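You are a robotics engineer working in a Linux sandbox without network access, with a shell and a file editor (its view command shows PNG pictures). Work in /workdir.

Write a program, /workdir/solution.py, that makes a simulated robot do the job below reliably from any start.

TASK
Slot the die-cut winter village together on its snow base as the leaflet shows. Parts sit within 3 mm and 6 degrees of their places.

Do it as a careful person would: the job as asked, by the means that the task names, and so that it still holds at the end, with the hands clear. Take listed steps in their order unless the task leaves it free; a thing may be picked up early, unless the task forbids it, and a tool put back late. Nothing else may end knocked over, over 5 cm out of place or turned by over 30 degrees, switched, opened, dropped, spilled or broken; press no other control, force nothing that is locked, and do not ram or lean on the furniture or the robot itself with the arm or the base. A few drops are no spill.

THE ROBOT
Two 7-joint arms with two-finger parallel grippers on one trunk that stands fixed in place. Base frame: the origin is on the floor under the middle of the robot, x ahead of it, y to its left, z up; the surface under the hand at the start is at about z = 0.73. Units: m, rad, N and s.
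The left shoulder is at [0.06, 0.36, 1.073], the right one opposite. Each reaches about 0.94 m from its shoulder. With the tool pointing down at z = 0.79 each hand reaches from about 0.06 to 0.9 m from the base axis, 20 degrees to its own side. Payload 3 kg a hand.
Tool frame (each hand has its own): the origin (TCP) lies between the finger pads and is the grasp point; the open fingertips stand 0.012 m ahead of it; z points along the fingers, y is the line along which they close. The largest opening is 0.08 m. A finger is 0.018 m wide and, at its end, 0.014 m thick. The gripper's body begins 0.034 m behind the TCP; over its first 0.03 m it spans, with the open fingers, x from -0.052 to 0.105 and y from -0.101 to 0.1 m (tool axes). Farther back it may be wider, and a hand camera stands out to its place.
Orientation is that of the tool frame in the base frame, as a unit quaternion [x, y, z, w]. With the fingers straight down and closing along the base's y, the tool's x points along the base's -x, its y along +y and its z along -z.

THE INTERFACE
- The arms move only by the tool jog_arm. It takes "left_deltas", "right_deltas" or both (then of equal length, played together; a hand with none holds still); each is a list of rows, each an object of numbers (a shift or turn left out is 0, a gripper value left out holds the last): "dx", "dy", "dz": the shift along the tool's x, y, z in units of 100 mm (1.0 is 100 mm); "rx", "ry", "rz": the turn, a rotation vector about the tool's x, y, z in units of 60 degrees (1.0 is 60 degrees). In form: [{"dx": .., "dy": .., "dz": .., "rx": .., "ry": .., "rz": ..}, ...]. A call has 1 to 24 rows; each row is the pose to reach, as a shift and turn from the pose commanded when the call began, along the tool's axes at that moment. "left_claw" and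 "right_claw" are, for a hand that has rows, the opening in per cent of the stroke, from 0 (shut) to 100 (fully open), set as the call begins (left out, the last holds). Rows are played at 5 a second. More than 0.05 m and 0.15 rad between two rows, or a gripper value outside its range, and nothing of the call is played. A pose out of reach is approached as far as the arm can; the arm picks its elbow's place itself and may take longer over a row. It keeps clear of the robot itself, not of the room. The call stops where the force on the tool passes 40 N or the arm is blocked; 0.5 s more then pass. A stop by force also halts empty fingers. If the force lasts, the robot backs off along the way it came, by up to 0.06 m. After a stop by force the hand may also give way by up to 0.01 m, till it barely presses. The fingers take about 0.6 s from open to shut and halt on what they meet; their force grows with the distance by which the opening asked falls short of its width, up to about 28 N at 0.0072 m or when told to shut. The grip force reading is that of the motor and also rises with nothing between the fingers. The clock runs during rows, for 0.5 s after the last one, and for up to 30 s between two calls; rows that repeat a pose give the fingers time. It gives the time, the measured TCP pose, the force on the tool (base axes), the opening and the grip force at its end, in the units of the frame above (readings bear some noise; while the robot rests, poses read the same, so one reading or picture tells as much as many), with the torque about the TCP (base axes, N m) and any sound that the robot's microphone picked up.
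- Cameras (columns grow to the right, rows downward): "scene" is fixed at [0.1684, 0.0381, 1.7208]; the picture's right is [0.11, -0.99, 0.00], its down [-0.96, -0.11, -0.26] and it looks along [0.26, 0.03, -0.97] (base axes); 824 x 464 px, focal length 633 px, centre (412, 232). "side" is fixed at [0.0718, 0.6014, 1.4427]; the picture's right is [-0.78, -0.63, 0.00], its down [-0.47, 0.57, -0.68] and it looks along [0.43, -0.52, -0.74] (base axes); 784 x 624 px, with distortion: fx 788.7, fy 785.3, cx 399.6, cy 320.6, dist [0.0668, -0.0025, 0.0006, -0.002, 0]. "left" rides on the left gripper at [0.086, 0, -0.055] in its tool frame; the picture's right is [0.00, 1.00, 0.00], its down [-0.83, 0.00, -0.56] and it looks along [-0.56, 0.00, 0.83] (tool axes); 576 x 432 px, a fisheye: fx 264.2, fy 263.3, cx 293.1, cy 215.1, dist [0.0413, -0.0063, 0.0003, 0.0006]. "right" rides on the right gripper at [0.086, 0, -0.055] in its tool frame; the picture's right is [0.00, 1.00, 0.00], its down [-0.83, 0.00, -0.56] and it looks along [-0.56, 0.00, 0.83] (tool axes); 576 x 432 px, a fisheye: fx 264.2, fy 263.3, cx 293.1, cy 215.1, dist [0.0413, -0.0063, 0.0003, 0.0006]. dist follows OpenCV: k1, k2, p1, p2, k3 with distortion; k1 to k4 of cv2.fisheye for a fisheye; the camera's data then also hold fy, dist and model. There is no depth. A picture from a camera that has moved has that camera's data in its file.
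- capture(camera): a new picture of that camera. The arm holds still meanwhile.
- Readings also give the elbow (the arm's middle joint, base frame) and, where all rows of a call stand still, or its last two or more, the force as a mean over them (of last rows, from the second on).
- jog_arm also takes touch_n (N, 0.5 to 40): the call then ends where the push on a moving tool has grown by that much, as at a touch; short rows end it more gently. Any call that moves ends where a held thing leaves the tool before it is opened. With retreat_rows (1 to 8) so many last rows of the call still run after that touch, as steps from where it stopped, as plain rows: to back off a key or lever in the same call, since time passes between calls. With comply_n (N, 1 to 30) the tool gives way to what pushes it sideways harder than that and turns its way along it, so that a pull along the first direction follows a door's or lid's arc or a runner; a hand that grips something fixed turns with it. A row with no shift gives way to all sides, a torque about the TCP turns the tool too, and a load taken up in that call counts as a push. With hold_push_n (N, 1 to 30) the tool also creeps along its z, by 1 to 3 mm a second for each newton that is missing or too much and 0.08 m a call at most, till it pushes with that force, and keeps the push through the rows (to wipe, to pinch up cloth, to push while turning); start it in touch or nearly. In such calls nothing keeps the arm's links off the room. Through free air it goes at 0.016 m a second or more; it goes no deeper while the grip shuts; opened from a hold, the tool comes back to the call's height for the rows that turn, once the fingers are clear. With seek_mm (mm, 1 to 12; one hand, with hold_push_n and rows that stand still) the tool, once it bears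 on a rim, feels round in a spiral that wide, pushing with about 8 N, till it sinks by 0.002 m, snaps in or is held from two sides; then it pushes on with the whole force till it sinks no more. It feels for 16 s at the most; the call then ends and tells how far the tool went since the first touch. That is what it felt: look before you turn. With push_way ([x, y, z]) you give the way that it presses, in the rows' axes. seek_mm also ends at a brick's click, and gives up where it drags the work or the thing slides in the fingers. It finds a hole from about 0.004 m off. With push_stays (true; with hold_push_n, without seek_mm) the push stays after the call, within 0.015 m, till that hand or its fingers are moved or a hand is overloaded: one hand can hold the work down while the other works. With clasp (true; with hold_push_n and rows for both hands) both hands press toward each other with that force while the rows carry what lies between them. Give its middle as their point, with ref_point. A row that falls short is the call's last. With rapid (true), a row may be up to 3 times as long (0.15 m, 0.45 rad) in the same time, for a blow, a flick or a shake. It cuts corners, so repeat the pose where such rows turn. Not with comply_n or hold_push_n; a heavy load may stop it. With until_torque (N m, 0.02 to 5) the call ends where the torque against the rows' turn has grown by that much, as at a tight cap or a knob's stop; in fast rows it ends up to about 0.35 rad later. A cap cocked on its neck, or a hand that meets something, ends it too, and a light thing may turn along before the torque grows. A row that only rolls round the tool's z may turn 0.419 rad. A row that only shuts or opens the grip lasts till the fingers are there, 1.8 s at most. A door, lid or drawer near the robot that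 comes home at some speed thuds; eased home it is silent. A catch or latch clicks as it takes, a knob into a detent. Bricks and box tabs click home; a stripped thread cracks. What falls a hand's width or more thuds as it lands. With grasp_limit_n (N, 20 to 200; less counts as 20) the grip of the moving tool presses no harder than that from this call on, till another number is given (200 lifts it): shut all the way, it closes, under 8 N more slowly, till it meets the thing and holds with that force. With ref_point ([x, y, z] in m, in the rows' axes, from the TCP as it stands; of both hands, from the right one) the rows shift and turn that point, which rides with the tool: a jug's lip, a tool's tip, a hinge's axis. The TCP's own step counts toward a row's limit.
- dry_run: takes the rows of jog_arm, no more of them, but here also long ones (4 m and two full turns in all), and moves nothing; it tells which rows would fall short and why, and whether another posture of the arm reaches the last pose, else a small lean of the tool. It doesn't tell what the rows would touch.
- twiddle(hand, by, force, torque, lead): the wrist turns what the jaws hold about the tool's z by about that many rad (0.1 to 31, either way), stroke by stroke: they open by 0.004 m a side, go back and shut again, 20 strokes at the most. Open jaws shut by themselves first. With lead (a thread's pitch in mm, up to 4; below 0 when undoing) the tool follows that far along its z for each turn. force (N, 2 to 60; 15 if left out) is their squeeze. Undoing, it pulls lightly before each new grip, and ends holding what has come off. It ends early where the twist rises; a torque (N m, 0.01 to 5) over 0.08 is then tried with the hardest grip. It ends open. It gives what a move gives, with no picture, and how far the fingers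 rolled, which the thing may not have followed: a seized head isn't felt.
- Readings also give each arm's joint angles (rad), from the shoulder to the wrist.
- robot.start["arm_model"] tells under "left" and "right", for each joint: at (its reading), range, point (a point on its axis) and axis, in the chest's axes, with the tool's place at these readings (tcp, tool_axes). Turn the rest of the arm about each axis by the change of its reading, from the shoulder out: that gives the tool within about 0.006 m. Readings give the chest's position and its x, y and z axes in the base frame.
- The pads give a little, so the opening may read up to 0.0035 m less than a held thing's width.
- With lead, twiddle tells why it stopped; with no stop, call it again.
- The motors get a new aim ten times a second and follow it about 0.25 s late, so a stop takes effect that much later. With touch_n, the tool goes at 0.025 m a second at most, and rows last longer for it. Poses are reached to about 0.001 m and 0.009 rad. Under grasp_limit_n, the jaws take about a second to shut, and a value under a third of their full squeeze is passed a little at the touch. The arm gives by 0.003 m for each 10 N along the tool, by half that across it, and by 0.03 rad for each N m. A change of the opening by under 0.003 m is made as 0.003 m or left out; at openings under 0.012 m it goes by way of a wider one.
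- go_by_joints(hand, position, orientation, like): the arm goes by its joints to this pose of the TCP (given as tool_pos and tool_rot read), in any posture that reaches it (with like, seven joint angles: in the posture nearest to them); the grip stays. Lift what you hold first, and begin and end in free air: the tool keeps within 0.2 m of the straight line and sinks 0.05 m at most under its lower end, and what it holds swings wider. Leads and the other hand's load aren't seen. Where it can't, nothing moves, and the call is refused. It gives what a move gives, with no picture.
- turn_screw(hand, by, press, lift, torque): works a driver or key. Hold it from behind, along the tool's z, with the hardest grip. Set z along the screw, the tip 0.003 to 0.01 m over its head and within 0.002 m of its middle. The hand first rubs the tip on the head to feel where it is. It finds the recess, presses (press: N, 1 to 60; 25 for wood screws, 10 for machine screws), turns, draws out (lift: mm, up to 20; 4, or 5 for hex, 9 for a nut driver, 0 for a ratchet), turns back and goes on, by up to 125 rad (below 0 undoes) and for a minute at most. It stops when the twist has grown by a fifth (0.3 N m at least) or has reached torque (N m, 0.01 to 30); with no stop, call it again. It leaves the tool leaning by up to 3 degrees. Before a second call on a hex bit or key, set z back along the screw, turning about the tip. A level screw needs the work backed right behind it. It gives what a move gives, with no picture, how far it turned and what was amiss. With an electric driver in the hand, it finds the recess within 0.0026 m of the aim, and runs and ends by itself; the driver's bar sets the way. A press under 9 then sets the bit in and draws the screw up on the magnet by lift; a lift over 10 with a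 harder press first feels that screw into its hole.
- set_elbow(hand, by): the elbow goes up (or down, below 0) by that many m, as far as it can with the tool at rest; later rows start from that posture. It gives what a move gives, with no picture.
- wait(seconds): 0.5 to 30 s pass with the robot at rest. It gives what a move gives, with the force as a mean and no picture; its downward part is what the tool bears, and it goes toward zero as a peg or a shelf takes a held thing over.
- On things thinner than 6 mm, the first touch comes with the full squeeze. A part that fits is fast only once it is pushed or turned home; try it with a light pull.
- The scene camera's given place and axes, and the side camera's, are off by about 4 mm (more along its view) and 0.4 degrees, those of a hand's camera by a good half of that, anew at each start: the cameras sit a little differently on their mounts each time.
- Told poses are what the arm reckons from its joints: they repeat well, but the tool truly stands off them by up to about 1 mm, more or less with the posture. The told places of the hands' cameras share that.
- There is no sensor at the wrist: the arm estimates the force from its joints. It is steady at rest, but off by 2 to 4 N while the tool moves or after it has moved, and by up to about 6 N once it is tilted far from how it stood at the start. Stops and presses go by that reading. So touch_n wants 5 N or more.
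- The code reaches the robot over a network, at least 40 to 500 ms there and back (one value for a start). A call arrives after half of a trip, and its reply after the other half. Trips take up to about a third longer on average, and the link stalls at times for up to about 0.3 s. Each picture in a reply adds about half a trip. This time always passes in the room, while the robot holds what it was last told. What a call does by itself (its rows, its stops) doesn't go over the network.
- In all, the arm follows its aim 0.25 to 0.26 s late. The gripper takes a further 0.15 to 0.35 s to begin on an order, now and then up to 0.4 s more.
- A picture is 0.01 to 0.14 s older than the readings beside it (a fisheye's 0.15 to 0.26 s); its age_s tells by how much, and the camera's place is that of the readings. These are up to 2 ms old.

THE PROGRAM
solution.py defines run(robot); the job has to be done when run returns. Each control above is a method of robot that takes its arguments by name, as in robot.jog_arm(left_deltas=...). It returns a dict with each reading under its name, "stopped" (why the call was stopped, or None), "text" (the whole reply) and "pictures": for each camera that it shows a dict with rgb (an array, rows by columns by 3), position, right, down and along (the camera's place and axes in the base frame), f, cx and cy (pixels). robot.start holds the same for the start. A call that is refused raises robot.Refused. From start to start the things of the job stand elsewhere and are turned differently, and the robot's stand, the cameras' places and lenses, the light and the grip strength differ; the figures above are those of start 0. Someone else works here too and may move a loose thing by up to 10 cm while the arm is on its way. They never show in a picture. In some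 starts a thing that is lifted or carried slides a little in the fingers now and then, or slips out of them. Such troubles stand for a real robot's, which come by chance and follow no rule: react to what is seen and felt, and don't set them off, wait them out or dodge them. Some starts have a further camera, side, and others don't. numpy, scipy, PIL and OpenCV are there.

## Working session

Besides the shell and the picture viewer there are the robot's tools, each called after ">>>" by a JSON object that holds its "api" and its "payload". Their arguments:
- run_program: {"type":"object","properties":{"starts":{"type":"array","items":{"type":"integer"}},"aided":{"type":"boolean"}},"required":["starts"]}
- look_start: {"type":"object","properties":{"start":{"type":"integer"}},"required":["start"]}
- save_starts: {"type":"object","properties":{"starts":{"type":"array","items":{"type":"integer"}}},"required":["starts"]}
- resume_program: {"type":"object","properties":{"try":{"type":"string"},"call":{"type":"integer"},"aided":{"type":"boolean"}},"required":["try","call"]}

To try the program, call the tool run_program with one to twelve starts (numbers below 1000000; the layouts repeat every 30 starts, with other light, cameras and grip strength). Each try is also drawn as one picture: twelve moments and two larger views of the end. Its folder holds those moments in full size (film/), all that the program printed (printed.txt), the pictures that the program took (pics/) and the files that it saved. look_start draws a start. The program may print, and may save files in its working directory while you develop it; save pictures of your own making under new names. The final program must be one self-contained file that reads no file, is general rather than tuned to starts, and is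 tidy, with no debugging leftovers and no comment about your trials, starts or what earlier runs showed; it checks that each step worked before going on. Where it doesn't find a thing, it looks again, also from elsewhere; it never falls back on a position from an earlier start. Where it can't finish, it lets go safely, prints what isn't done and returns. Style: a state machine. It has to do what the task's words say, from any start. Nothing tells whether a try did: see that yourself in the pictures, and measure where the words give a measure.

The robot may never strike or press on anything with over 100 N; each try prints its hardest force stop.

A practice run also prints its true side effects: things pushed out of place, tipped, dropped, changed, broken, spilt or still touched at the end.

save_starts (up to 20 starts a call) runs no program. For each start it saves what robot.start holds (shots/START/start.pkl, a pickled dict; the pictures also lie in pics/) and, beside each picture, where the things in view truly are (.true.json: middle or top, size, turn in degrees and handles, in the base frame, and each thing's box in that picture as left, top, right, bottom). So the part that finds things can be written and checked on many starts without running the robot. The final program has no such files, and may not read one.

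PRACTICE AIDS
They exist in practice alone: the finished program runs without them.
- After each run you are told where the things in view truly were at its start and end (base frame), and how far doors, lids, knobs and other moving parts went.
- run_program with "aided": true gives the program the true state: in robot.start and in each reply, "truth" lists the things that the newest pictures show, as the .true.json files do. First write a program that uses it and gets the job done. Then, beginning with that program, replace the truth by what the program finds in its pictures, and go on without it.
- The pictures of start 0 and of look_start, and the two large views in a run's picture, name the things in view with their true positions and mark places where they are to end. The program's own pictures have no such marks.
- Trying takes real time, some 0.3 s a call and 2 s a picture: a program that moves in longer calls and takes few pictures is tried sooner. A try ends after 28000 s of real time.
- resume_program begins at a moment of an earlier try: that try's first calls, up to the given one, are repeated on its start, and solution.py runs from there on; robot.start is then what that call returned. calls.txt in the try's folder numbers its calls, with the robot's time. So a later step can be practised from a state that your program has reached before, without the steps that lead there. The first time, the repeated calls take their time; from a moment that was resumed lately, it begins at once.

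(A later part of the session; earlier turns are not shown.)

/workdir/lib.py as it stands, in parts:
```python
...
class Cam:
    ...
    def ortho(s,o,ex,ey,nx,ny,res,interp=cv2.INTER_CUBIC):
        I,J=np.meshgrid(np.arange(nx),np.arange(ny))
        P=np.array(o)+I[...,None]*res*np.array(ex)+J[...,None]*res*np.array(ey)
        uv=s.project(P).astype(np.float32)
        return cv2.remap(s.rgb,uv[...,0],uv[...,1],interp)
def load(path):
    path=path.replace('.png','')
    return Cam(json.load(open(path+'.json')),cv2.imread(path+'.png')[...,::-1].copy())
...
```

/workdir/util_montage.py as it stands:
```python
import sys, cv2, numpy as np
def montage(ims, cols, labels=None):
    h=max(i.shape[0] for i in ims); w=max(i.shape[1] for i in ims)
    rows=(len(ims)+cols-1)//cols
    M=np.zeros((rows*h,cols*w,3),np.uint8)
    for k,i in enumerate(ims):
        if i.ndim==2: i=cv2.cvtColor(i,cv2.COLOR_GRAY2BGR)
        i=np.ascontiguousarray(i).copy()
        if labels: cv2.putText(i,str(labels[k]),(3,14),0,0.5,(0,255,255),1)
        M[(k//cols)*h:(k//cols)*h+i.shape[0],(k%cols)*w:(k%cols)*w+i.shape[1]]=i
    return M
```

```bash
cd /workdir; python3 -c "
from lib import *
from util_montage import *
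d='runs/003_start0/pics/'
sc=load('shots/0/pics/000_scene');si=load('shots/0/pics/000_side')
a=np.array([0.65795832,0.34271094,0.75538367]);b=np.array([0.63207339,-0.07252089,0.74760078]);c=np.array([0.72504153,0.05749788,0.89903027])
ex=(b-a)/np.linalg.norm(b-a);ex[2]=0;n=np.cross(ex,c-a);n/=np.linalg.norm(n);up=np.cross(n,ex)
ims=[]
for k,(u0,v0) in zip(['006','008','013','015'],[(0,0.2),(0.17,0.2),(0.17,0.31),(0,0.31)]):
    C=load(d+k+'_left'); ims.append(C.ortho(a+up*v0+ex*u0,ex,-up,900,700,0.0003)[...,::-1])
cv2.imwrite('v/a.png',montage([ims[3],ims[2],ims[0],ims[1]],2))
ims=[cv2.resize(cv2.imread(d+k+'.png'),None,fx=1.6,fy=1.6,interpolation=cv2.INTER_CUBIC) for k in ['028_left','030_left','032_left','038_right','041_right','043_right']]
cv2.imwrite('v/b.png',montage(ims,2))
"
```

```text
(no output)
```

View /workdir/v/a.png

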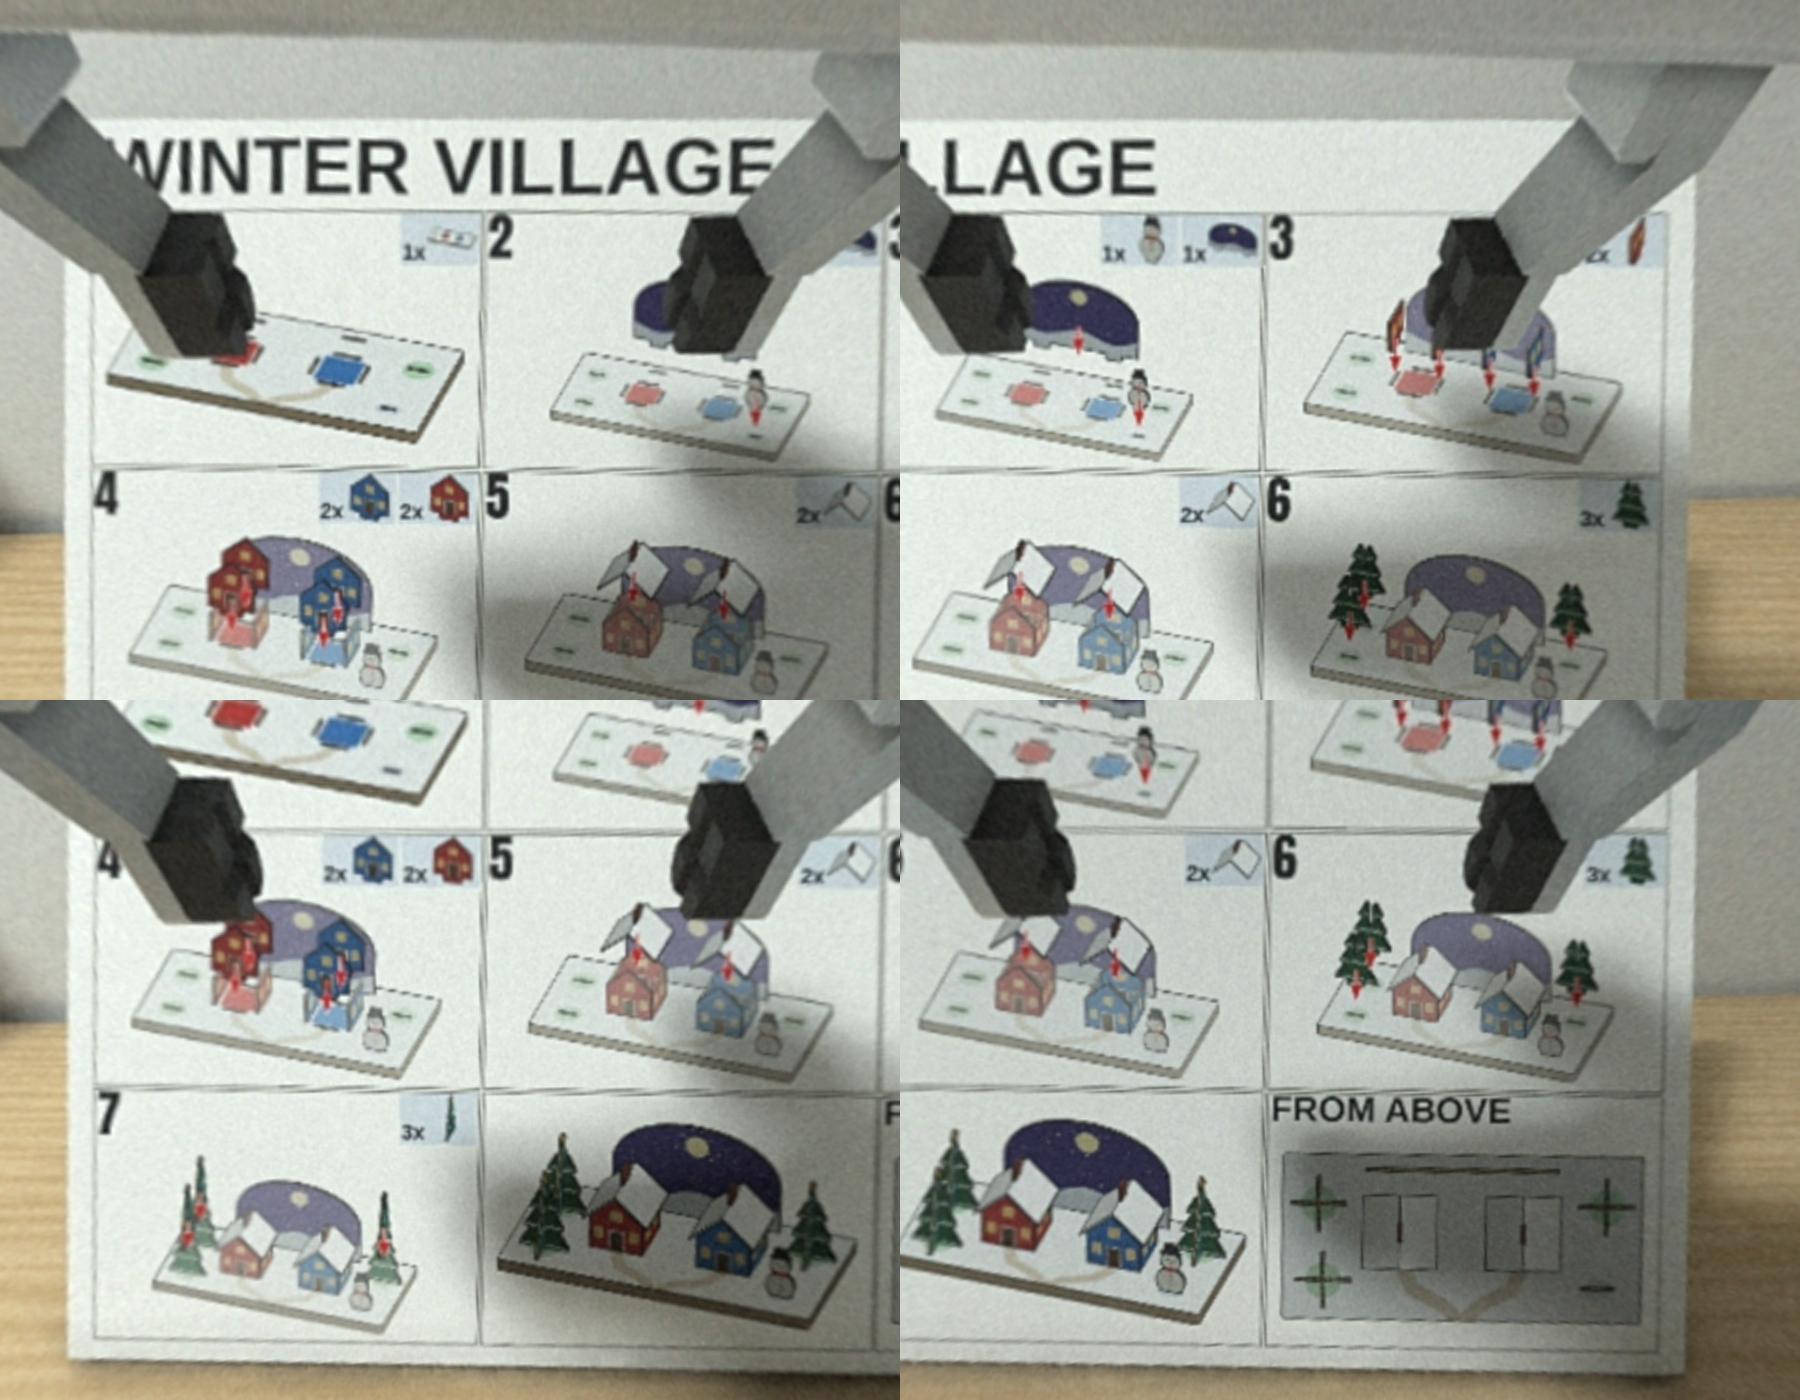

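View /workdir/v/b.png

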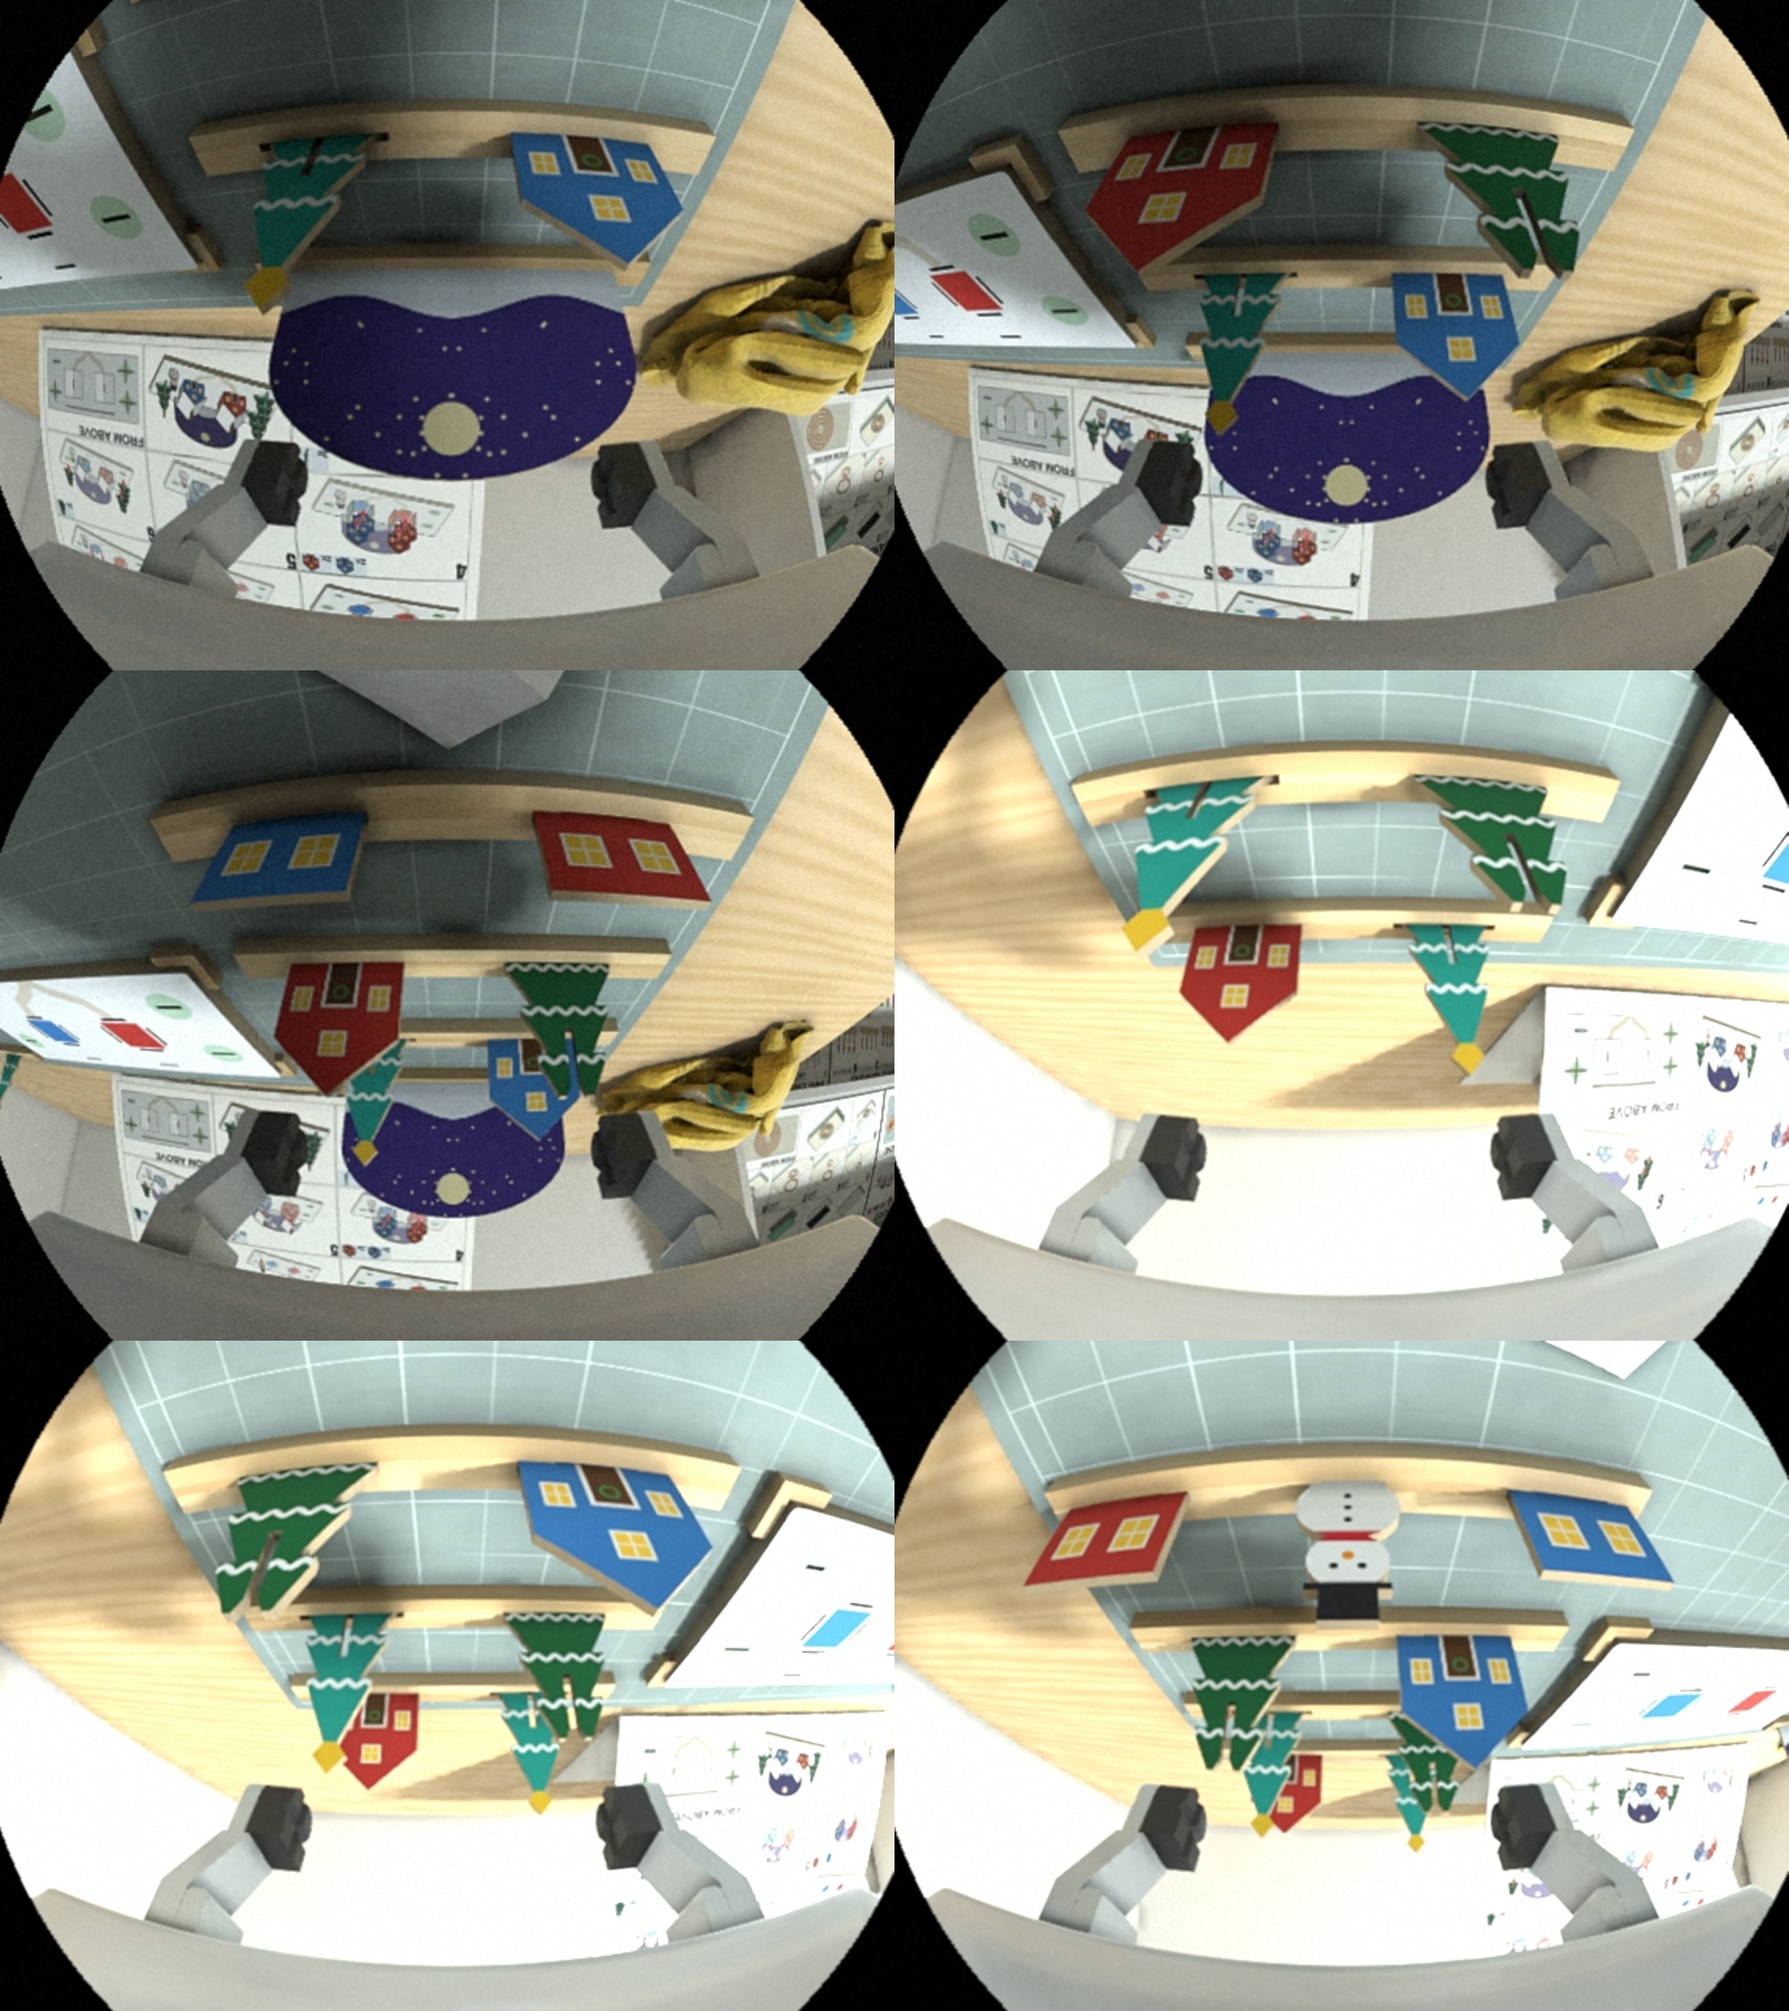

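```bash
cd /workdir; python3 -c "
from lib import *
from util_montage import *
d='runs/003_start0/pics/'
ims=[]
for k in ['019','021','024']:
    C=load(d+k+'_left'); ims.append(C.ortho([0.57,0.2,0.754],[0,-1,0],[-1,0,0],1600,800,0.0002)[...,::-1])
cv2.imwrite('v/a.png',montage([ims[0],np.hstack([ims[1][:,:800],ims[2][:,800:]])],1))
ims=[]
for k,x,y in [('030_left',.49,.36),('030_left',.49,.274),('032_left',.42,.36),('043_right',.35,-.207),('032_left',.35,.36),('043_right',.42,-.25),('041_right',.49,-.25),('041_right',.49,-.164)]:
    C=load(d+k); im=C.ortho([x-.0015,y+.03,0.83],[0,-1,0],[0,0,-1],400,600,0.00015)[...,::-1].copy()
    for z in np.arange(0.75,0.83,0.01): cv2.line(im,(0,int((0.83-z)/.00015)),(15,int((0.83-z)/.00015)),(0,0,255),1)
    ims.append(im)
cv2.imwrite('v/b.png',montage(ims,4))
"
```

```text
(no output)
```

View /workdir/v/a.png

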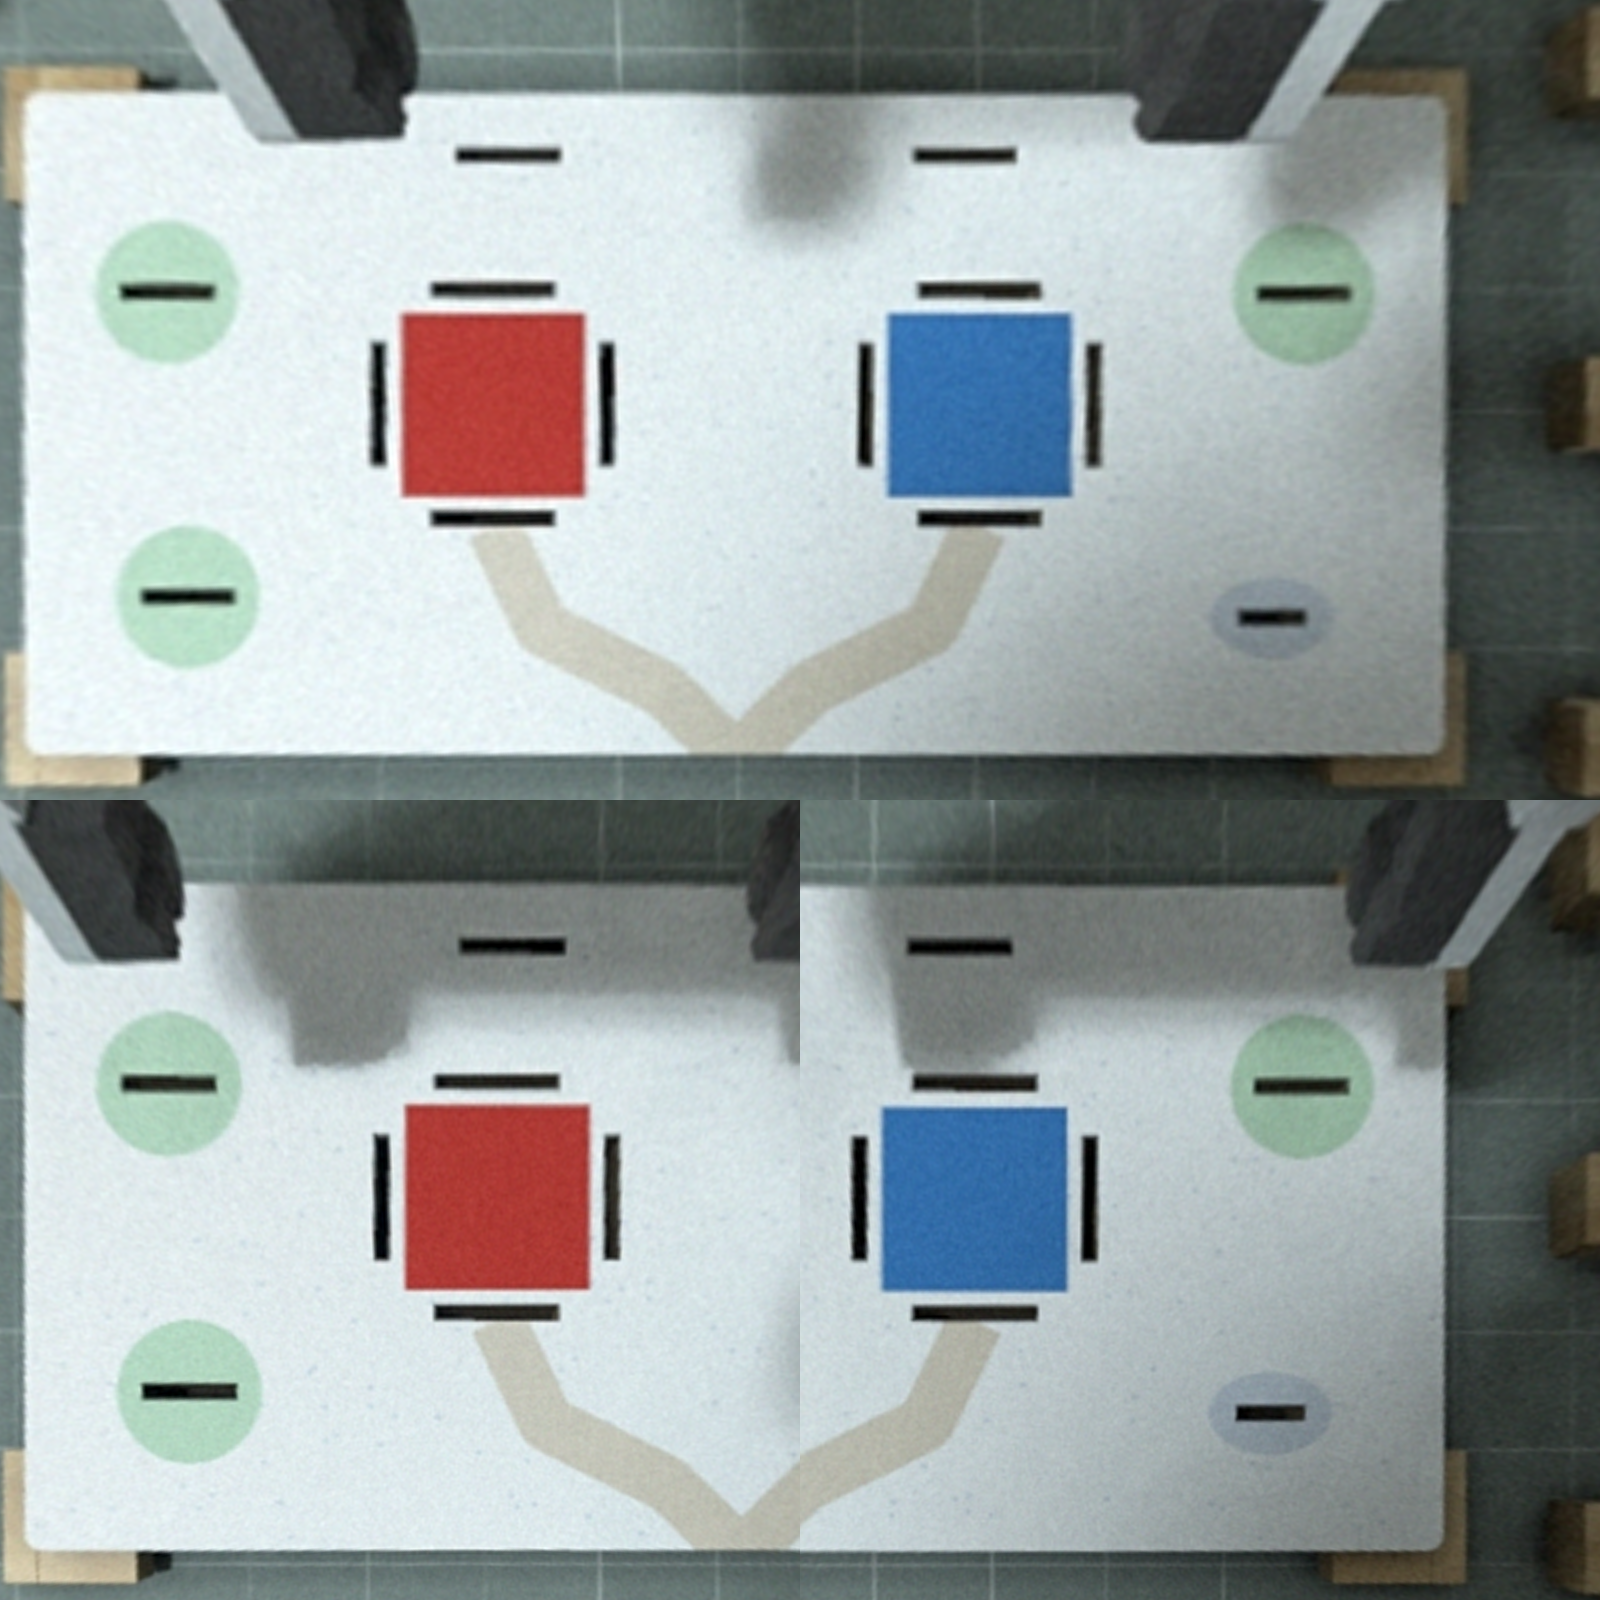

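View /workdir/v/b.png

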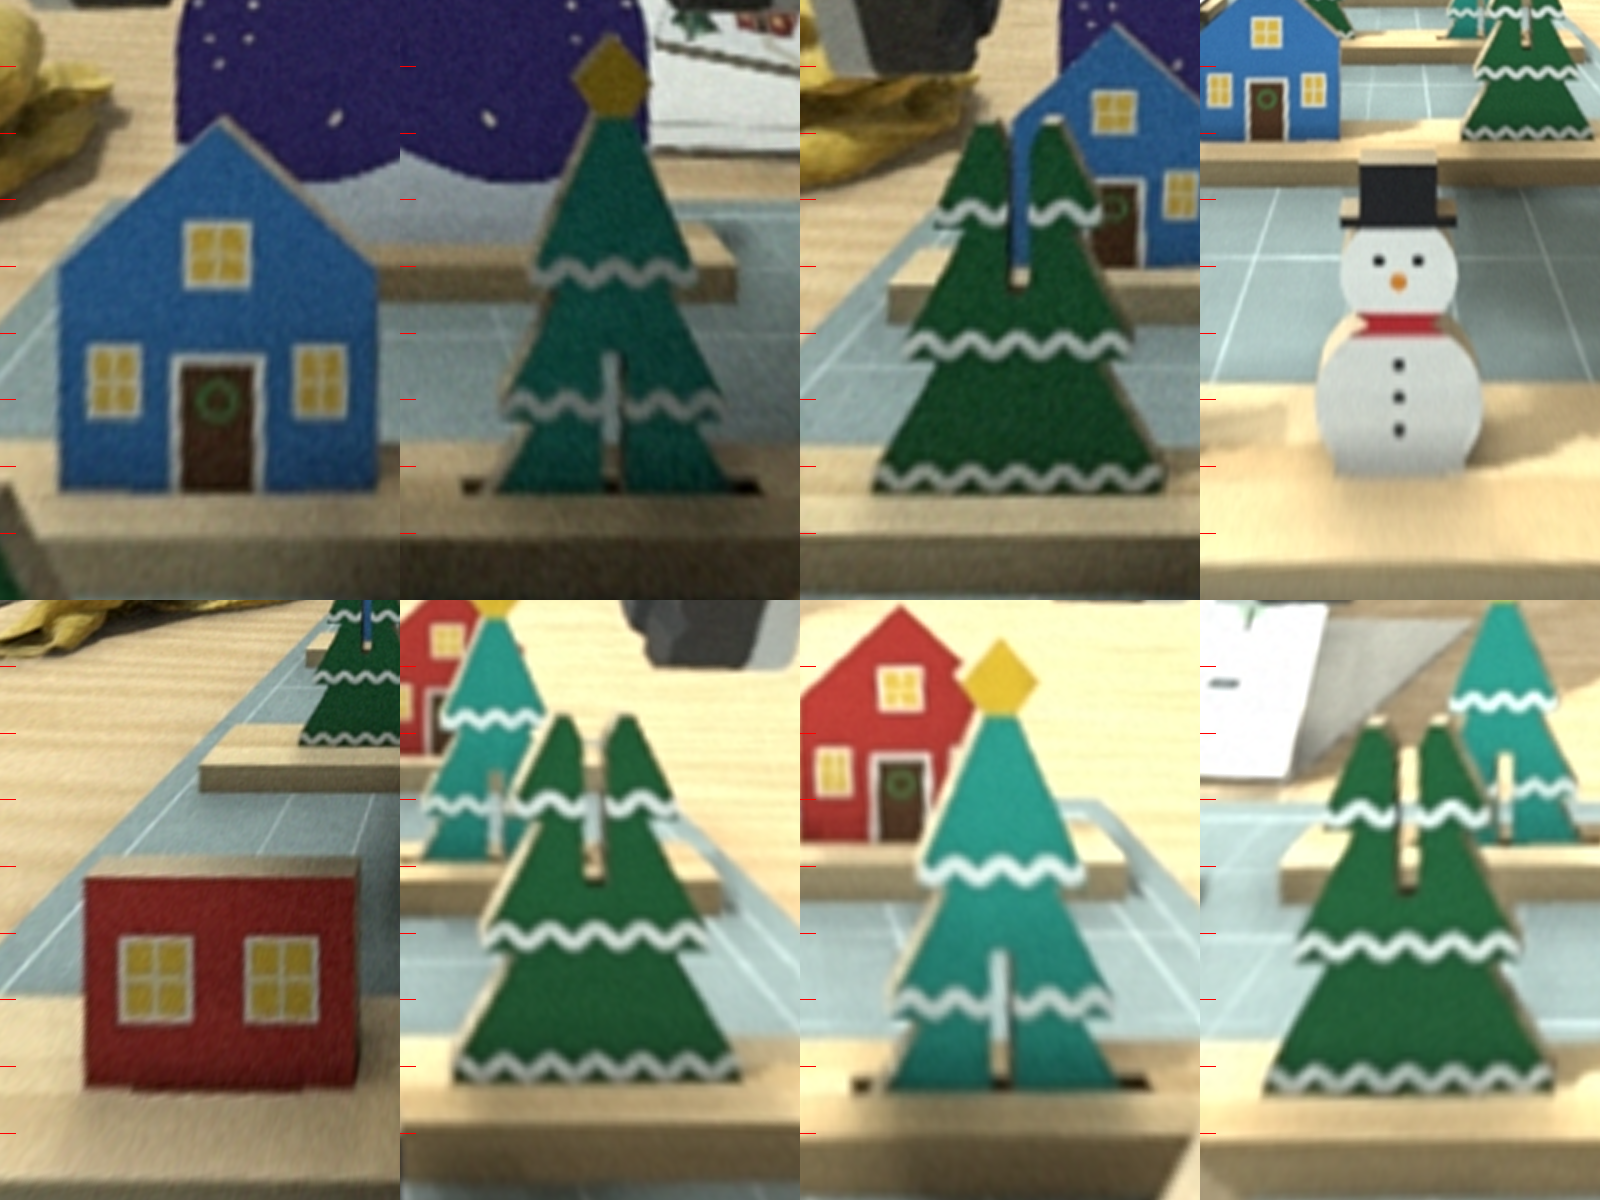

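```bash
cd /workdir; cat > exp_head.py <<'E'
import numpy as np, math, pickle
from scipy.spatial.transform import Rotation as Rot
DOWN=Rot.from_quat([0,1,0,0])
LOG=[]
def ori(yaw=0,pitch=0,roll=0):
    return Rot.from_euler('z',yaw,degrees=True)*Rot.from_euler('y',-pitch,degrees=True)*Rot.from_euler('x',roll,degrees=True)*DOWN
def dump():
    pickle.dump(LOG,open('log.pkl','wb'))
class Arm:
    def __init__(s,robot,side):
        s.r=robot;s.side=side;s.last=robot.start;s.sync()
    def sync(s):
        s.p=np.array(s.last[s.side+'_tool_pos']);s.R=Rot.from_quat(s.last[s.side+'_tool_rot'])
    def go(s,p,R=None,claw=None,step=0.04,hold=1,say=False,**kw):
        p=np.array(p,float);R=s.R if R is None else R
        dr=(s.R.inv()*R).as_rotvec()
        n=max(1,math.ceil(np.linalg.norm(p-s.p)/step),math.ceil(np.linalg.norm(dr)/0.13))
        P=[(s.p+(p-s.p)*k/n,s.R*Rot.from_rotvec(dr*k/n)) for k in range(1,n+1)]+[(p,R)]*hold
        while P:
            part,P=P[:24],P[24:]
            rows=[]
            for q,Q in part:
                d=s.R.inv().apply(q-s.p)*10; w=(s.R.inv()*Q).as_rotvec()/(math.pi/3)
                rows.append(dict(zip(('dx','dy','dz','rx','ry','rz'),map(float,[*d,*w]))))
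            a={s.side+'_deltas':rows}
            if claw is not None:a[s.side+'_claw']=claw
            out=s.r.jog_arm(**a,**kw)
            s.p,s.R=part[-1]
            if out['stopped']:break
        s.last=out
        if say or out['stopped'] or np.linalg.norm(np.array(out[s.side+'_tool_pos'])-p)>0.003:
            print(s.side[0],'cmd',(p*1000).round(1),'err',((np.array(out[s.side+'_tool_pos'])-p)*1000).round(1),((R.inv()*Rot.from_quat(out[s.side+'_tool_rot'])).as_rotvec()*1000).round(0),'F',out[s.side+'_wrist_force'],'w',out[s.side+'_width'],out[s.side+'_gripper_force'],out['stopped'],out['t'],[l for l in out['text'].split('\n') if not l.startswith(('left','right','chest','t:'))])
        return out
    def camat(s,c,R,**kw):
        return s.go(np.array(c)-R.apply([0.086,0,-0.055]),R,**kw)
    def pic(s,tag=''):
        o=s.r.capture(camera=s.side)
        LOG.append(dict(tag=tag,side=s.side,cmd=(s.p.copy(),s.R.as_quat()),read={k:v for k,v in s.last.items() if k not in('pictures','arm_model')},pic=o['pictures'][s.side],truth=o.get('truth'),keys=list(o)))
        return o
E
cat exp_head.py > solution.py; cat >> solution.py <<'E'
def run(robot):
    L=Arm(robot,'left');R=Arm(robot,'right')
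    T=robot.start['truth']; T=T['things'] if isinstance(T,dict) else T
    b=[t for t in T if 'backdrop' in t['name']][0]['centre']
    c=np.array([b[0]-0.07,b[1]-0.267,0.756])
    for A,sg,O in((L,1,R),(R,-1,L)):
        O.go([0.45,-sg*0.42,1.05],ori())
        A.go([c[0],c[1]+sg*0.1,0.97],ori())
        for yaw,dx,dy,dz in [(0,.03,0,.15),(0,.05,.06,.09),(0,.05,-.06,.09),(0,0,0,.09),(0,0.0,.1,.14),(-45,0,0,.13),(-90,0,0,.15),(-90,0,-.08,.1),(-90,.04,0,.1),(-90,-.04,.0,.1),(-90,0,.08,.13),(-135,0,0,.13),(-180,-.03,0,.15),(-180,-.03,-.05,.11),(-90,0,.2,.2),(-90,-.12,.15,.2),(0,-.08,.15,.2),(40,0,0,.15)]:
            A.go(c+[dx,dy*sg,dz],ori(sg*yaw),hold=2);A.pic('cal')
        for yaw,pit,rol in [(0,-25,0),(0,0,20),(0,0,-20),(-90,-25,0),(-90,20,0),(-90,0,20),(-90,0,-20)]:
            Q=ori(sg*yaw,pit,rol)
            A.go(c-Q.apply([0,0,0.14]),Q,hold=2);A.pic('cal')
        A.go(c+[0,0,.1],ori(-90*sg),hold=2);A.pic('small')
        for d in [(.2,0,0),(.4,0,0),(.6,0,0),(.4,0,0),(.2,0,0),(0,0,0),(0,.3,0),(0,.6,0),(0,0,0),(0,0,-30)]:
            A.go(c+[0,0,.1]+np.array(d)*1e-3,say=True);A.pic('small')
        A.go([c[0],c[1]+sg*0.1,0.97],ori())
    dump()
E
```

```text
(no output)
```

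>>> {"api": "run_program", "payload": {"starts": [0,3], "aided": true}}

```text
start 0: the program ran to its end; ended at 186 s after 150 calls; force stops 0; side effects: none; picture: runs/004_start0/film.png
truly, at the start (base frame, m): night sky backdrop middle [0.56, 0.317, 0.798], turned -90.0 degrees; red cottage side middle [0.35, 0.36, 0.768], turned -90.0 degrees; red cottage gable middle [0.42, 0.274, 0.78], turned -90.0 degrees; red cottage side middle [0.35, -0.272, 0.768], turned -90.0 degrees; red cottage gable middle [0.56, -0.25, 0.78], turned -90.0 degrees; blue cottage side middle [0.35, 0.274, 0.768], turned -90.0 degrees; blue cottage gable middle [0.49, 0.36, 0.78], turned -90.0 degrees; blue cottage side middle [0.35, -0.142, 0.768], turned -90.0 degrees; blue cottage gable middle [0.42, -0.164, 0.78], turned -90.0 degrees; green forked fir half middle [0.42, 0.36, 0.78], turned -90.0 degrees; teal starred fir half middle [0.49, 0.274, 0.786], turned -90.0 degrees; green forked fir half middle [0.49, -0.164, 0.78], turned -90.0 degrees; teal starred fir half middle [0.56, -0.164, 0.786], turned -90.0 degrees; green forked fir half middle [0.42, -0.25, 0.78], turned -90.0 degrees; teal starred fir half middle [0.49, -0.25, 0.786], turned -90.0 degrees; board snowman middle [0.35, -0.207, 0.776], turned -90.0 degrees
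truly, at the end (base frame, m): night sky backdrop middle [0.56, 0.317, 0.798], turned -90.0 degrees; red cottage side middle [0.35, 0.36, 0.768], turned -90.0 degrees; red cottage gable middle [0.42, 0.274, 0.78], turned -90.0 degrees; red cottage side middle [0.35, -0.272, 0.768], turned -90.0 degrees; red cottage gable middle [0.56, -0.25, 0.78], turned -90.0 degrees; blue cottage side middle [0.35, 0.274, 0.768], turned -90.0 degrees; blue cottage gable middle [0.49, 0.36, 0.78], turned -90.0 degrees; blue cottage side middle [0.35, -0.142, 0.768], turned -90.0 degrees; blue cottage gable middle [0.42, -0.164, 0.78], turned -90.0 degrees; green forked fir half middle [0.42, 0.36, 0.78], turned -90.0 degrees; teal starred fir half middle [0.49, 0.274, 0.786], turned -90.0 degrees; green forked fir half middle [0.49, -0.164, 0.78], turned -90.0 degrees; teal starred fir half middle [0.56, -0.164, 0.786], turned -90.0 degrees; green forked fir half middle [0.42, -0.25, 0.78], turned -90.0 degrees; teal starred fir half middle [0.49, -0.25, 0.786], turned -90.0 degrees; board snowman middle [0.35, -0.207, 0.776], turned -90.0 degrees
l cmd [490.2  50.  856. ] err [-0.2 -0.2 -0.3] [-1. -1. -3.] F [0.2, -0.2, 0.4] w 0.0801 0.1 None 74.3 []
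l cmd [490.4  50.  856. ] err [ 0.3 -0.1 -0.3] [-1. -1.  0.] F [0.0, -0.2, 0.6] w 0.0801 0.0 None 75.8 []
l cmd [490.6  50.  856. ] err [ 0.2  0.  -0.3] [-1. -1. -3.] F [0.0, -0.2, 0.5] w 0.0801 0.0 None 77.3 []
l cmd [490.4  50.  856. ] err [ 0.4  0.  -0.3] [-1. -1. -3.] F [0.0, -0.1, 0.6] w 0.0801 0.0 None 78.9 []
l cmd [490.2  50.  856. ] err [ 0.6  0.  -0.3] [-1. -1.  0.] F [0.1, -0.2, 0.4] w 0.0801 0.1 None 80.4 []
l cmd [490.  50. 856.] err [ 0.8  0.  -0.3] [-1. -1.  0.] F [-0.1, -0.2, 0.5] w 0.0801 0.0 None 82.0 []
l cmd [490.   50.3 856. ] err [ 0.8 -0.3 -0.3] [-1. -1.  0.] F [0.0, 0.1, 0.4] w 0.0801 0.0 None 83.5 []
l cmd [490.   50.6 856. ] err [ 0.4  0.3 -0.3] [-1. -1.  0.] F [0.1, -0.6, 0.6] w 0.0801 0.0 None 85.0 []
l cmd [490.  50. 856.] err [ 0.6 -0.1 -0.4] [-1. -1. -3.] F [-0.2, 0.4, 0.9] w 0.0801 0.2 None 86.6 []
l cmd [490.  50. 826.] err [ 0.2  0.1 -0.1] [-1. -1. -3.] F [-0.7, 0.5, 0.3] w 0.0801 0.1 None 88.1 []
r cmd [490.2  50.  856. ] err [-0.8 -0.2 -0.3] [-1. -4. -0.] F [-1.3, 1.6, 0.6] w 0.0801 0.1 None 167.8 []
r cmd [490.4  50.  856. ] err [-0.   0.1 -0.4] [-1. -4. -0.] F [-0.8, 0.8, 0.7] w 0.0801 0.0 None 169.4 []
r cmd [490.6  50.  856. ] err [-0.2  0.1 -0.4] [-1. -4. -0.] F [-0.7, 0.6, 0.8] w 0.0801 0.0 None 170.9 []
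r cmd [490.4  50.  856. ] err [-0.   0.1 -0.4] [-1. -4. -0.] F [-0.6, 0.7, 0.8] w 0.0801 0.1 None 172.5 []
r cmd [490.2  50.  856. ] err [ 0.2  0.1 -0.4] [-1. -4. -0.] F [-0.8, 0.5, 0.6] w 0.0801 0.1 None 174.0 []
r cmd [490.  50. 856.] err [-0.6  0.  -0.6] [-1. -4. -0.] F [-0.5, 1.4, 0.5] w 0.0801 0.0 None 175.6 []
r cmd [490.   50.3 856. ] err [-0.6 -0.3 -0.6] [-1. -4. -0.] F [-0.3, 1.6, 0.4] w 0.0801 0.0 None 177.1 []
r cmd [490.   50.6 856. ] err [-0.6 -0.6 -0.6] [-1. -4. -0.] F [-0.4, 1.6, 0.6] w 0.0801 0.1 None 178.6 []
r cmd [490.  50. 856.] err [-0.6  0.  -0.6] [-1. -4. -0.] F [-0.4, 1.6, 0.2] w 0.0801 0.1 None 180.2 []
r cmd [490.  50. 826.] err [-0.2 -0.3 -0.3] [ 0.  3. -0.] F [-0.6, -1.3, 2.7] w 0.0801 0.0 None 181.7 []

start 3: the program ran to its end; ended at 148 s after 150 calls; force stops 0; side effects: none; picture: runs/004_start3/film.png
truly, at the start (base frame, m): night sky backdrop middle [0.61, 0.267, 0.798], turned -90.0 degrees; red cottage side middle [0.4, 0.31, 0.768], turned -90.0 degrees; red cottage gable middle [0.47, 0.224, 0.78], turned -90.0 degrees; red cottage side middle [0.4, -0.322, 0.768], turned -90.0 degrees; red cottage gable middle [0.61, -0.3, 0.78], turned -90.0 degrees; blue cottage side middle [0.4, 0.224, 0.768], turned -90.0 degrees; blue cottage gable middle [0.54, 0.31, 0.78], turned -90.0 degrees; blue cottage side middle [0.4, -0.192, 0.768], turned -90.0 degrees; blue cottage gable middle [0.47, -0.214, 0.78], turned -90.0 degrees; green forked fir half middle [0.47, 0.31, 0.78], turned -90.0 degrees; teal starred fir half middle [0.54, 0.224, 0.786], turned -90.0 degrees; green forked fir half middle [0.54, -0.214, 0.78], turned -90.0 degrees; teal starred fir half middle [0.61, -0.214, 0.786], turned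 -90.0 degrees; green forked fir half middle [0.47, -0.3, 0.78], turned -90.0 degrees; teal starred fir half middle [0.54, -0.3, 0.786], turned -90.0 degrees; board snowman middle [0.4, -0.257, 0.776], turned -90.0 degrees
truly, at the end (base frame, m): night sky backdrop middle [0.61, 0.267, 0.798], turned -90.0 degrees; red cottage side middle [0.4, 0.31, 0.768], turned -90.0 degrees; red cottage gable middle [0.47, 0.224, 0.78], turned -90.0 degrees; red cottage side middle [0.4, -0.322, 0.768], turned -90.0 degrees; red cottage gable middle [0.61, -0.3, 0.78], turned -90.0 degrees; blue cottage side middle [0.4, 0.224, 0.768], turned -90.0 degrees; blue cottage gable middle [0.54, 0.31, 0.78], turned -90.0 degrees; blue cottage side middle [0.4, -0.192, 0.768], turned -90.0 degrees; blue cottage gable middle [0.47, -0.214, 0.78], turned -90.0 degrees; green forked fir half middle [0.47, 0.31, 0.78], turned -90.0 degrees; teal starred fir half middle [0.54, 0.224, 0.786], turned -90.0 degrees; green forked fir half middle [0.54, -0.214, 0.78], turned -90.0 degrees; teal starred fir half middle [0.61, -0.214, 0.786], turned -90.0 degrees; green forked fir half middle [0.47, -0.3, 0.78], turned -90.0 degrees; teal starred fir half middle [0.54, -0.3, 0.786], turned -90.0 degrees; board snowman middle [0.4, -0.257, 0.776], turned -90.0 degrees
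l cmd [540.2   0.  856. ] err [ 0.3 -0.1  0. ] [-3.  3. -3.] F [-0.3, -1.5, -1.1] w 0.08 0.1 None 60.5 []
l cmd [540.4   0.  856. ] err [ 0.1 -0.1  0. ] [-3.  3. -3.] F [-0.3, -1.5, -1.2] w 0.08 0.0 None 61.5 []
l cmd [540.6   0.  856. ] err [-0.1 -0.1  0. ] [-3.  3. -3.] F [-0.3, -1.5, -1.2] w 0.08 0.0 None 62.5 []
l cmd [540.4   0.  856. ] err [ 0.1 -0.1  0. ] [-3.  3. -3.] F [-0.3, -1.5, -1.2] w 0.08 0.2 None 63.5 []
l cmd [540.2   0.  856. ] err [ 0.3 -0.1  0. ] [-3.  3. -3.] F [-0.4, -1.5, -1.1] w 0.08 0.1 None 64.6 []
l cmd [540.   0. 856.] err [ 0.5 -0.1  0. ] [-3.  3. -3.] F [-0.4, -1.6, -1.2] w 0.08 0.0 None 65.6 []
l cmd [5.40e+02 3.00e-01 8.56e+02] err [ 0.5 -0.4  0. ] [-3.  3. -3.] F [-0.4, -1.4, -1.2] w 0.08 0.1 None 66.6 []
l cmd [5.40e+02 6.00e-01 8.56e+02] err [ 0.5 -0.7  0. ] [-3.  3. -3.] F [-0.5, -1.5, -1.3] w 0.08 0.1 None 67.6 []
l cmd [540.   0. 856.] err [ 0.5 -0.1  0. ] [-3.  3. -3.] F [-0.4, -1.4, -1.3] w 0.08 0.1 None 68.7 []
l cmd [540.   0. 826.] err [0.4 0.2 0. ] [-3.  3. -3.] F [-1.4, -0.8, -0.7] w 0.08 0.0 None 69.7 []
r cmd [540.2   0.  856. ] err [-0.2 -0.   0. ] [-1. -1. -0.] F [-0.4, 0.5, -0.6] w 0.08 0.1 None 134.9 []
r cmd [540.4   0.  856. ] err [-0.4 -0.   0. ] [-1. -1. -0.] F [-0.1, 0.5, -0.5] w 0.08 0.2 None 135.9 []
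r cmd [540.6   0.  856. ] err [-0.6 -0.   0. ] [-1. -1. -0.] F [-0.1, 0.7, -0.5] w 0.08 0.1 None 137.0 []
r cmd [540.4   0.  856. ] err [-0.4 -0.   0. ] [-1. -1. -0.] F [-0.2, 0.5, -0.6] w 0.08 0.1 None 138.0 []
r cmd [540.2   0.  856. ] err [-0.2 -0.   0. ] [-1. -1. -0.] F [-0.3, 0.5, -0.6] w 0.08 0.0 None 139.0 []
r cmd [540.   0. 856.] err [ 0. -0.  0.] [-1. -1. -0.] F [-0.4, 0.6, -0.6] w 0.08 0.1 None 140.0 []
r cmd [5.40e+02 3.00e-01 8.56e+02] err [ 0.  -0.3  0. ] [-1. -1. -0.] F [-0.3, 0.5, -0.4] w 0.08 0.1 None 141.1 []
r cmd [5.40e+02 6.00e-01 8.56e+02] err [ 0.  -0.6  0. ] [-1. -1. -0.] F [-0.4, 0.5, -0.5] w 0.08 0.0 None 142.1 []
r cmd [540.   0. 856.] err [ 0. -0.  0.] [-1. -1. -0.] F [-0.4, 0.5, -0.5] w 0.08 0.1 None 143.1 []
r cmd [540.   0. 826.] err [-0.2 -0.8 -0.2] [-1. -1. -0.] F [0.1, -0.6, 0.3] w 0.08 0.1 None 144.1 []
```

```bash
ls /workdir/runs
```

```text
003_start0
004_start0
004_start3
```

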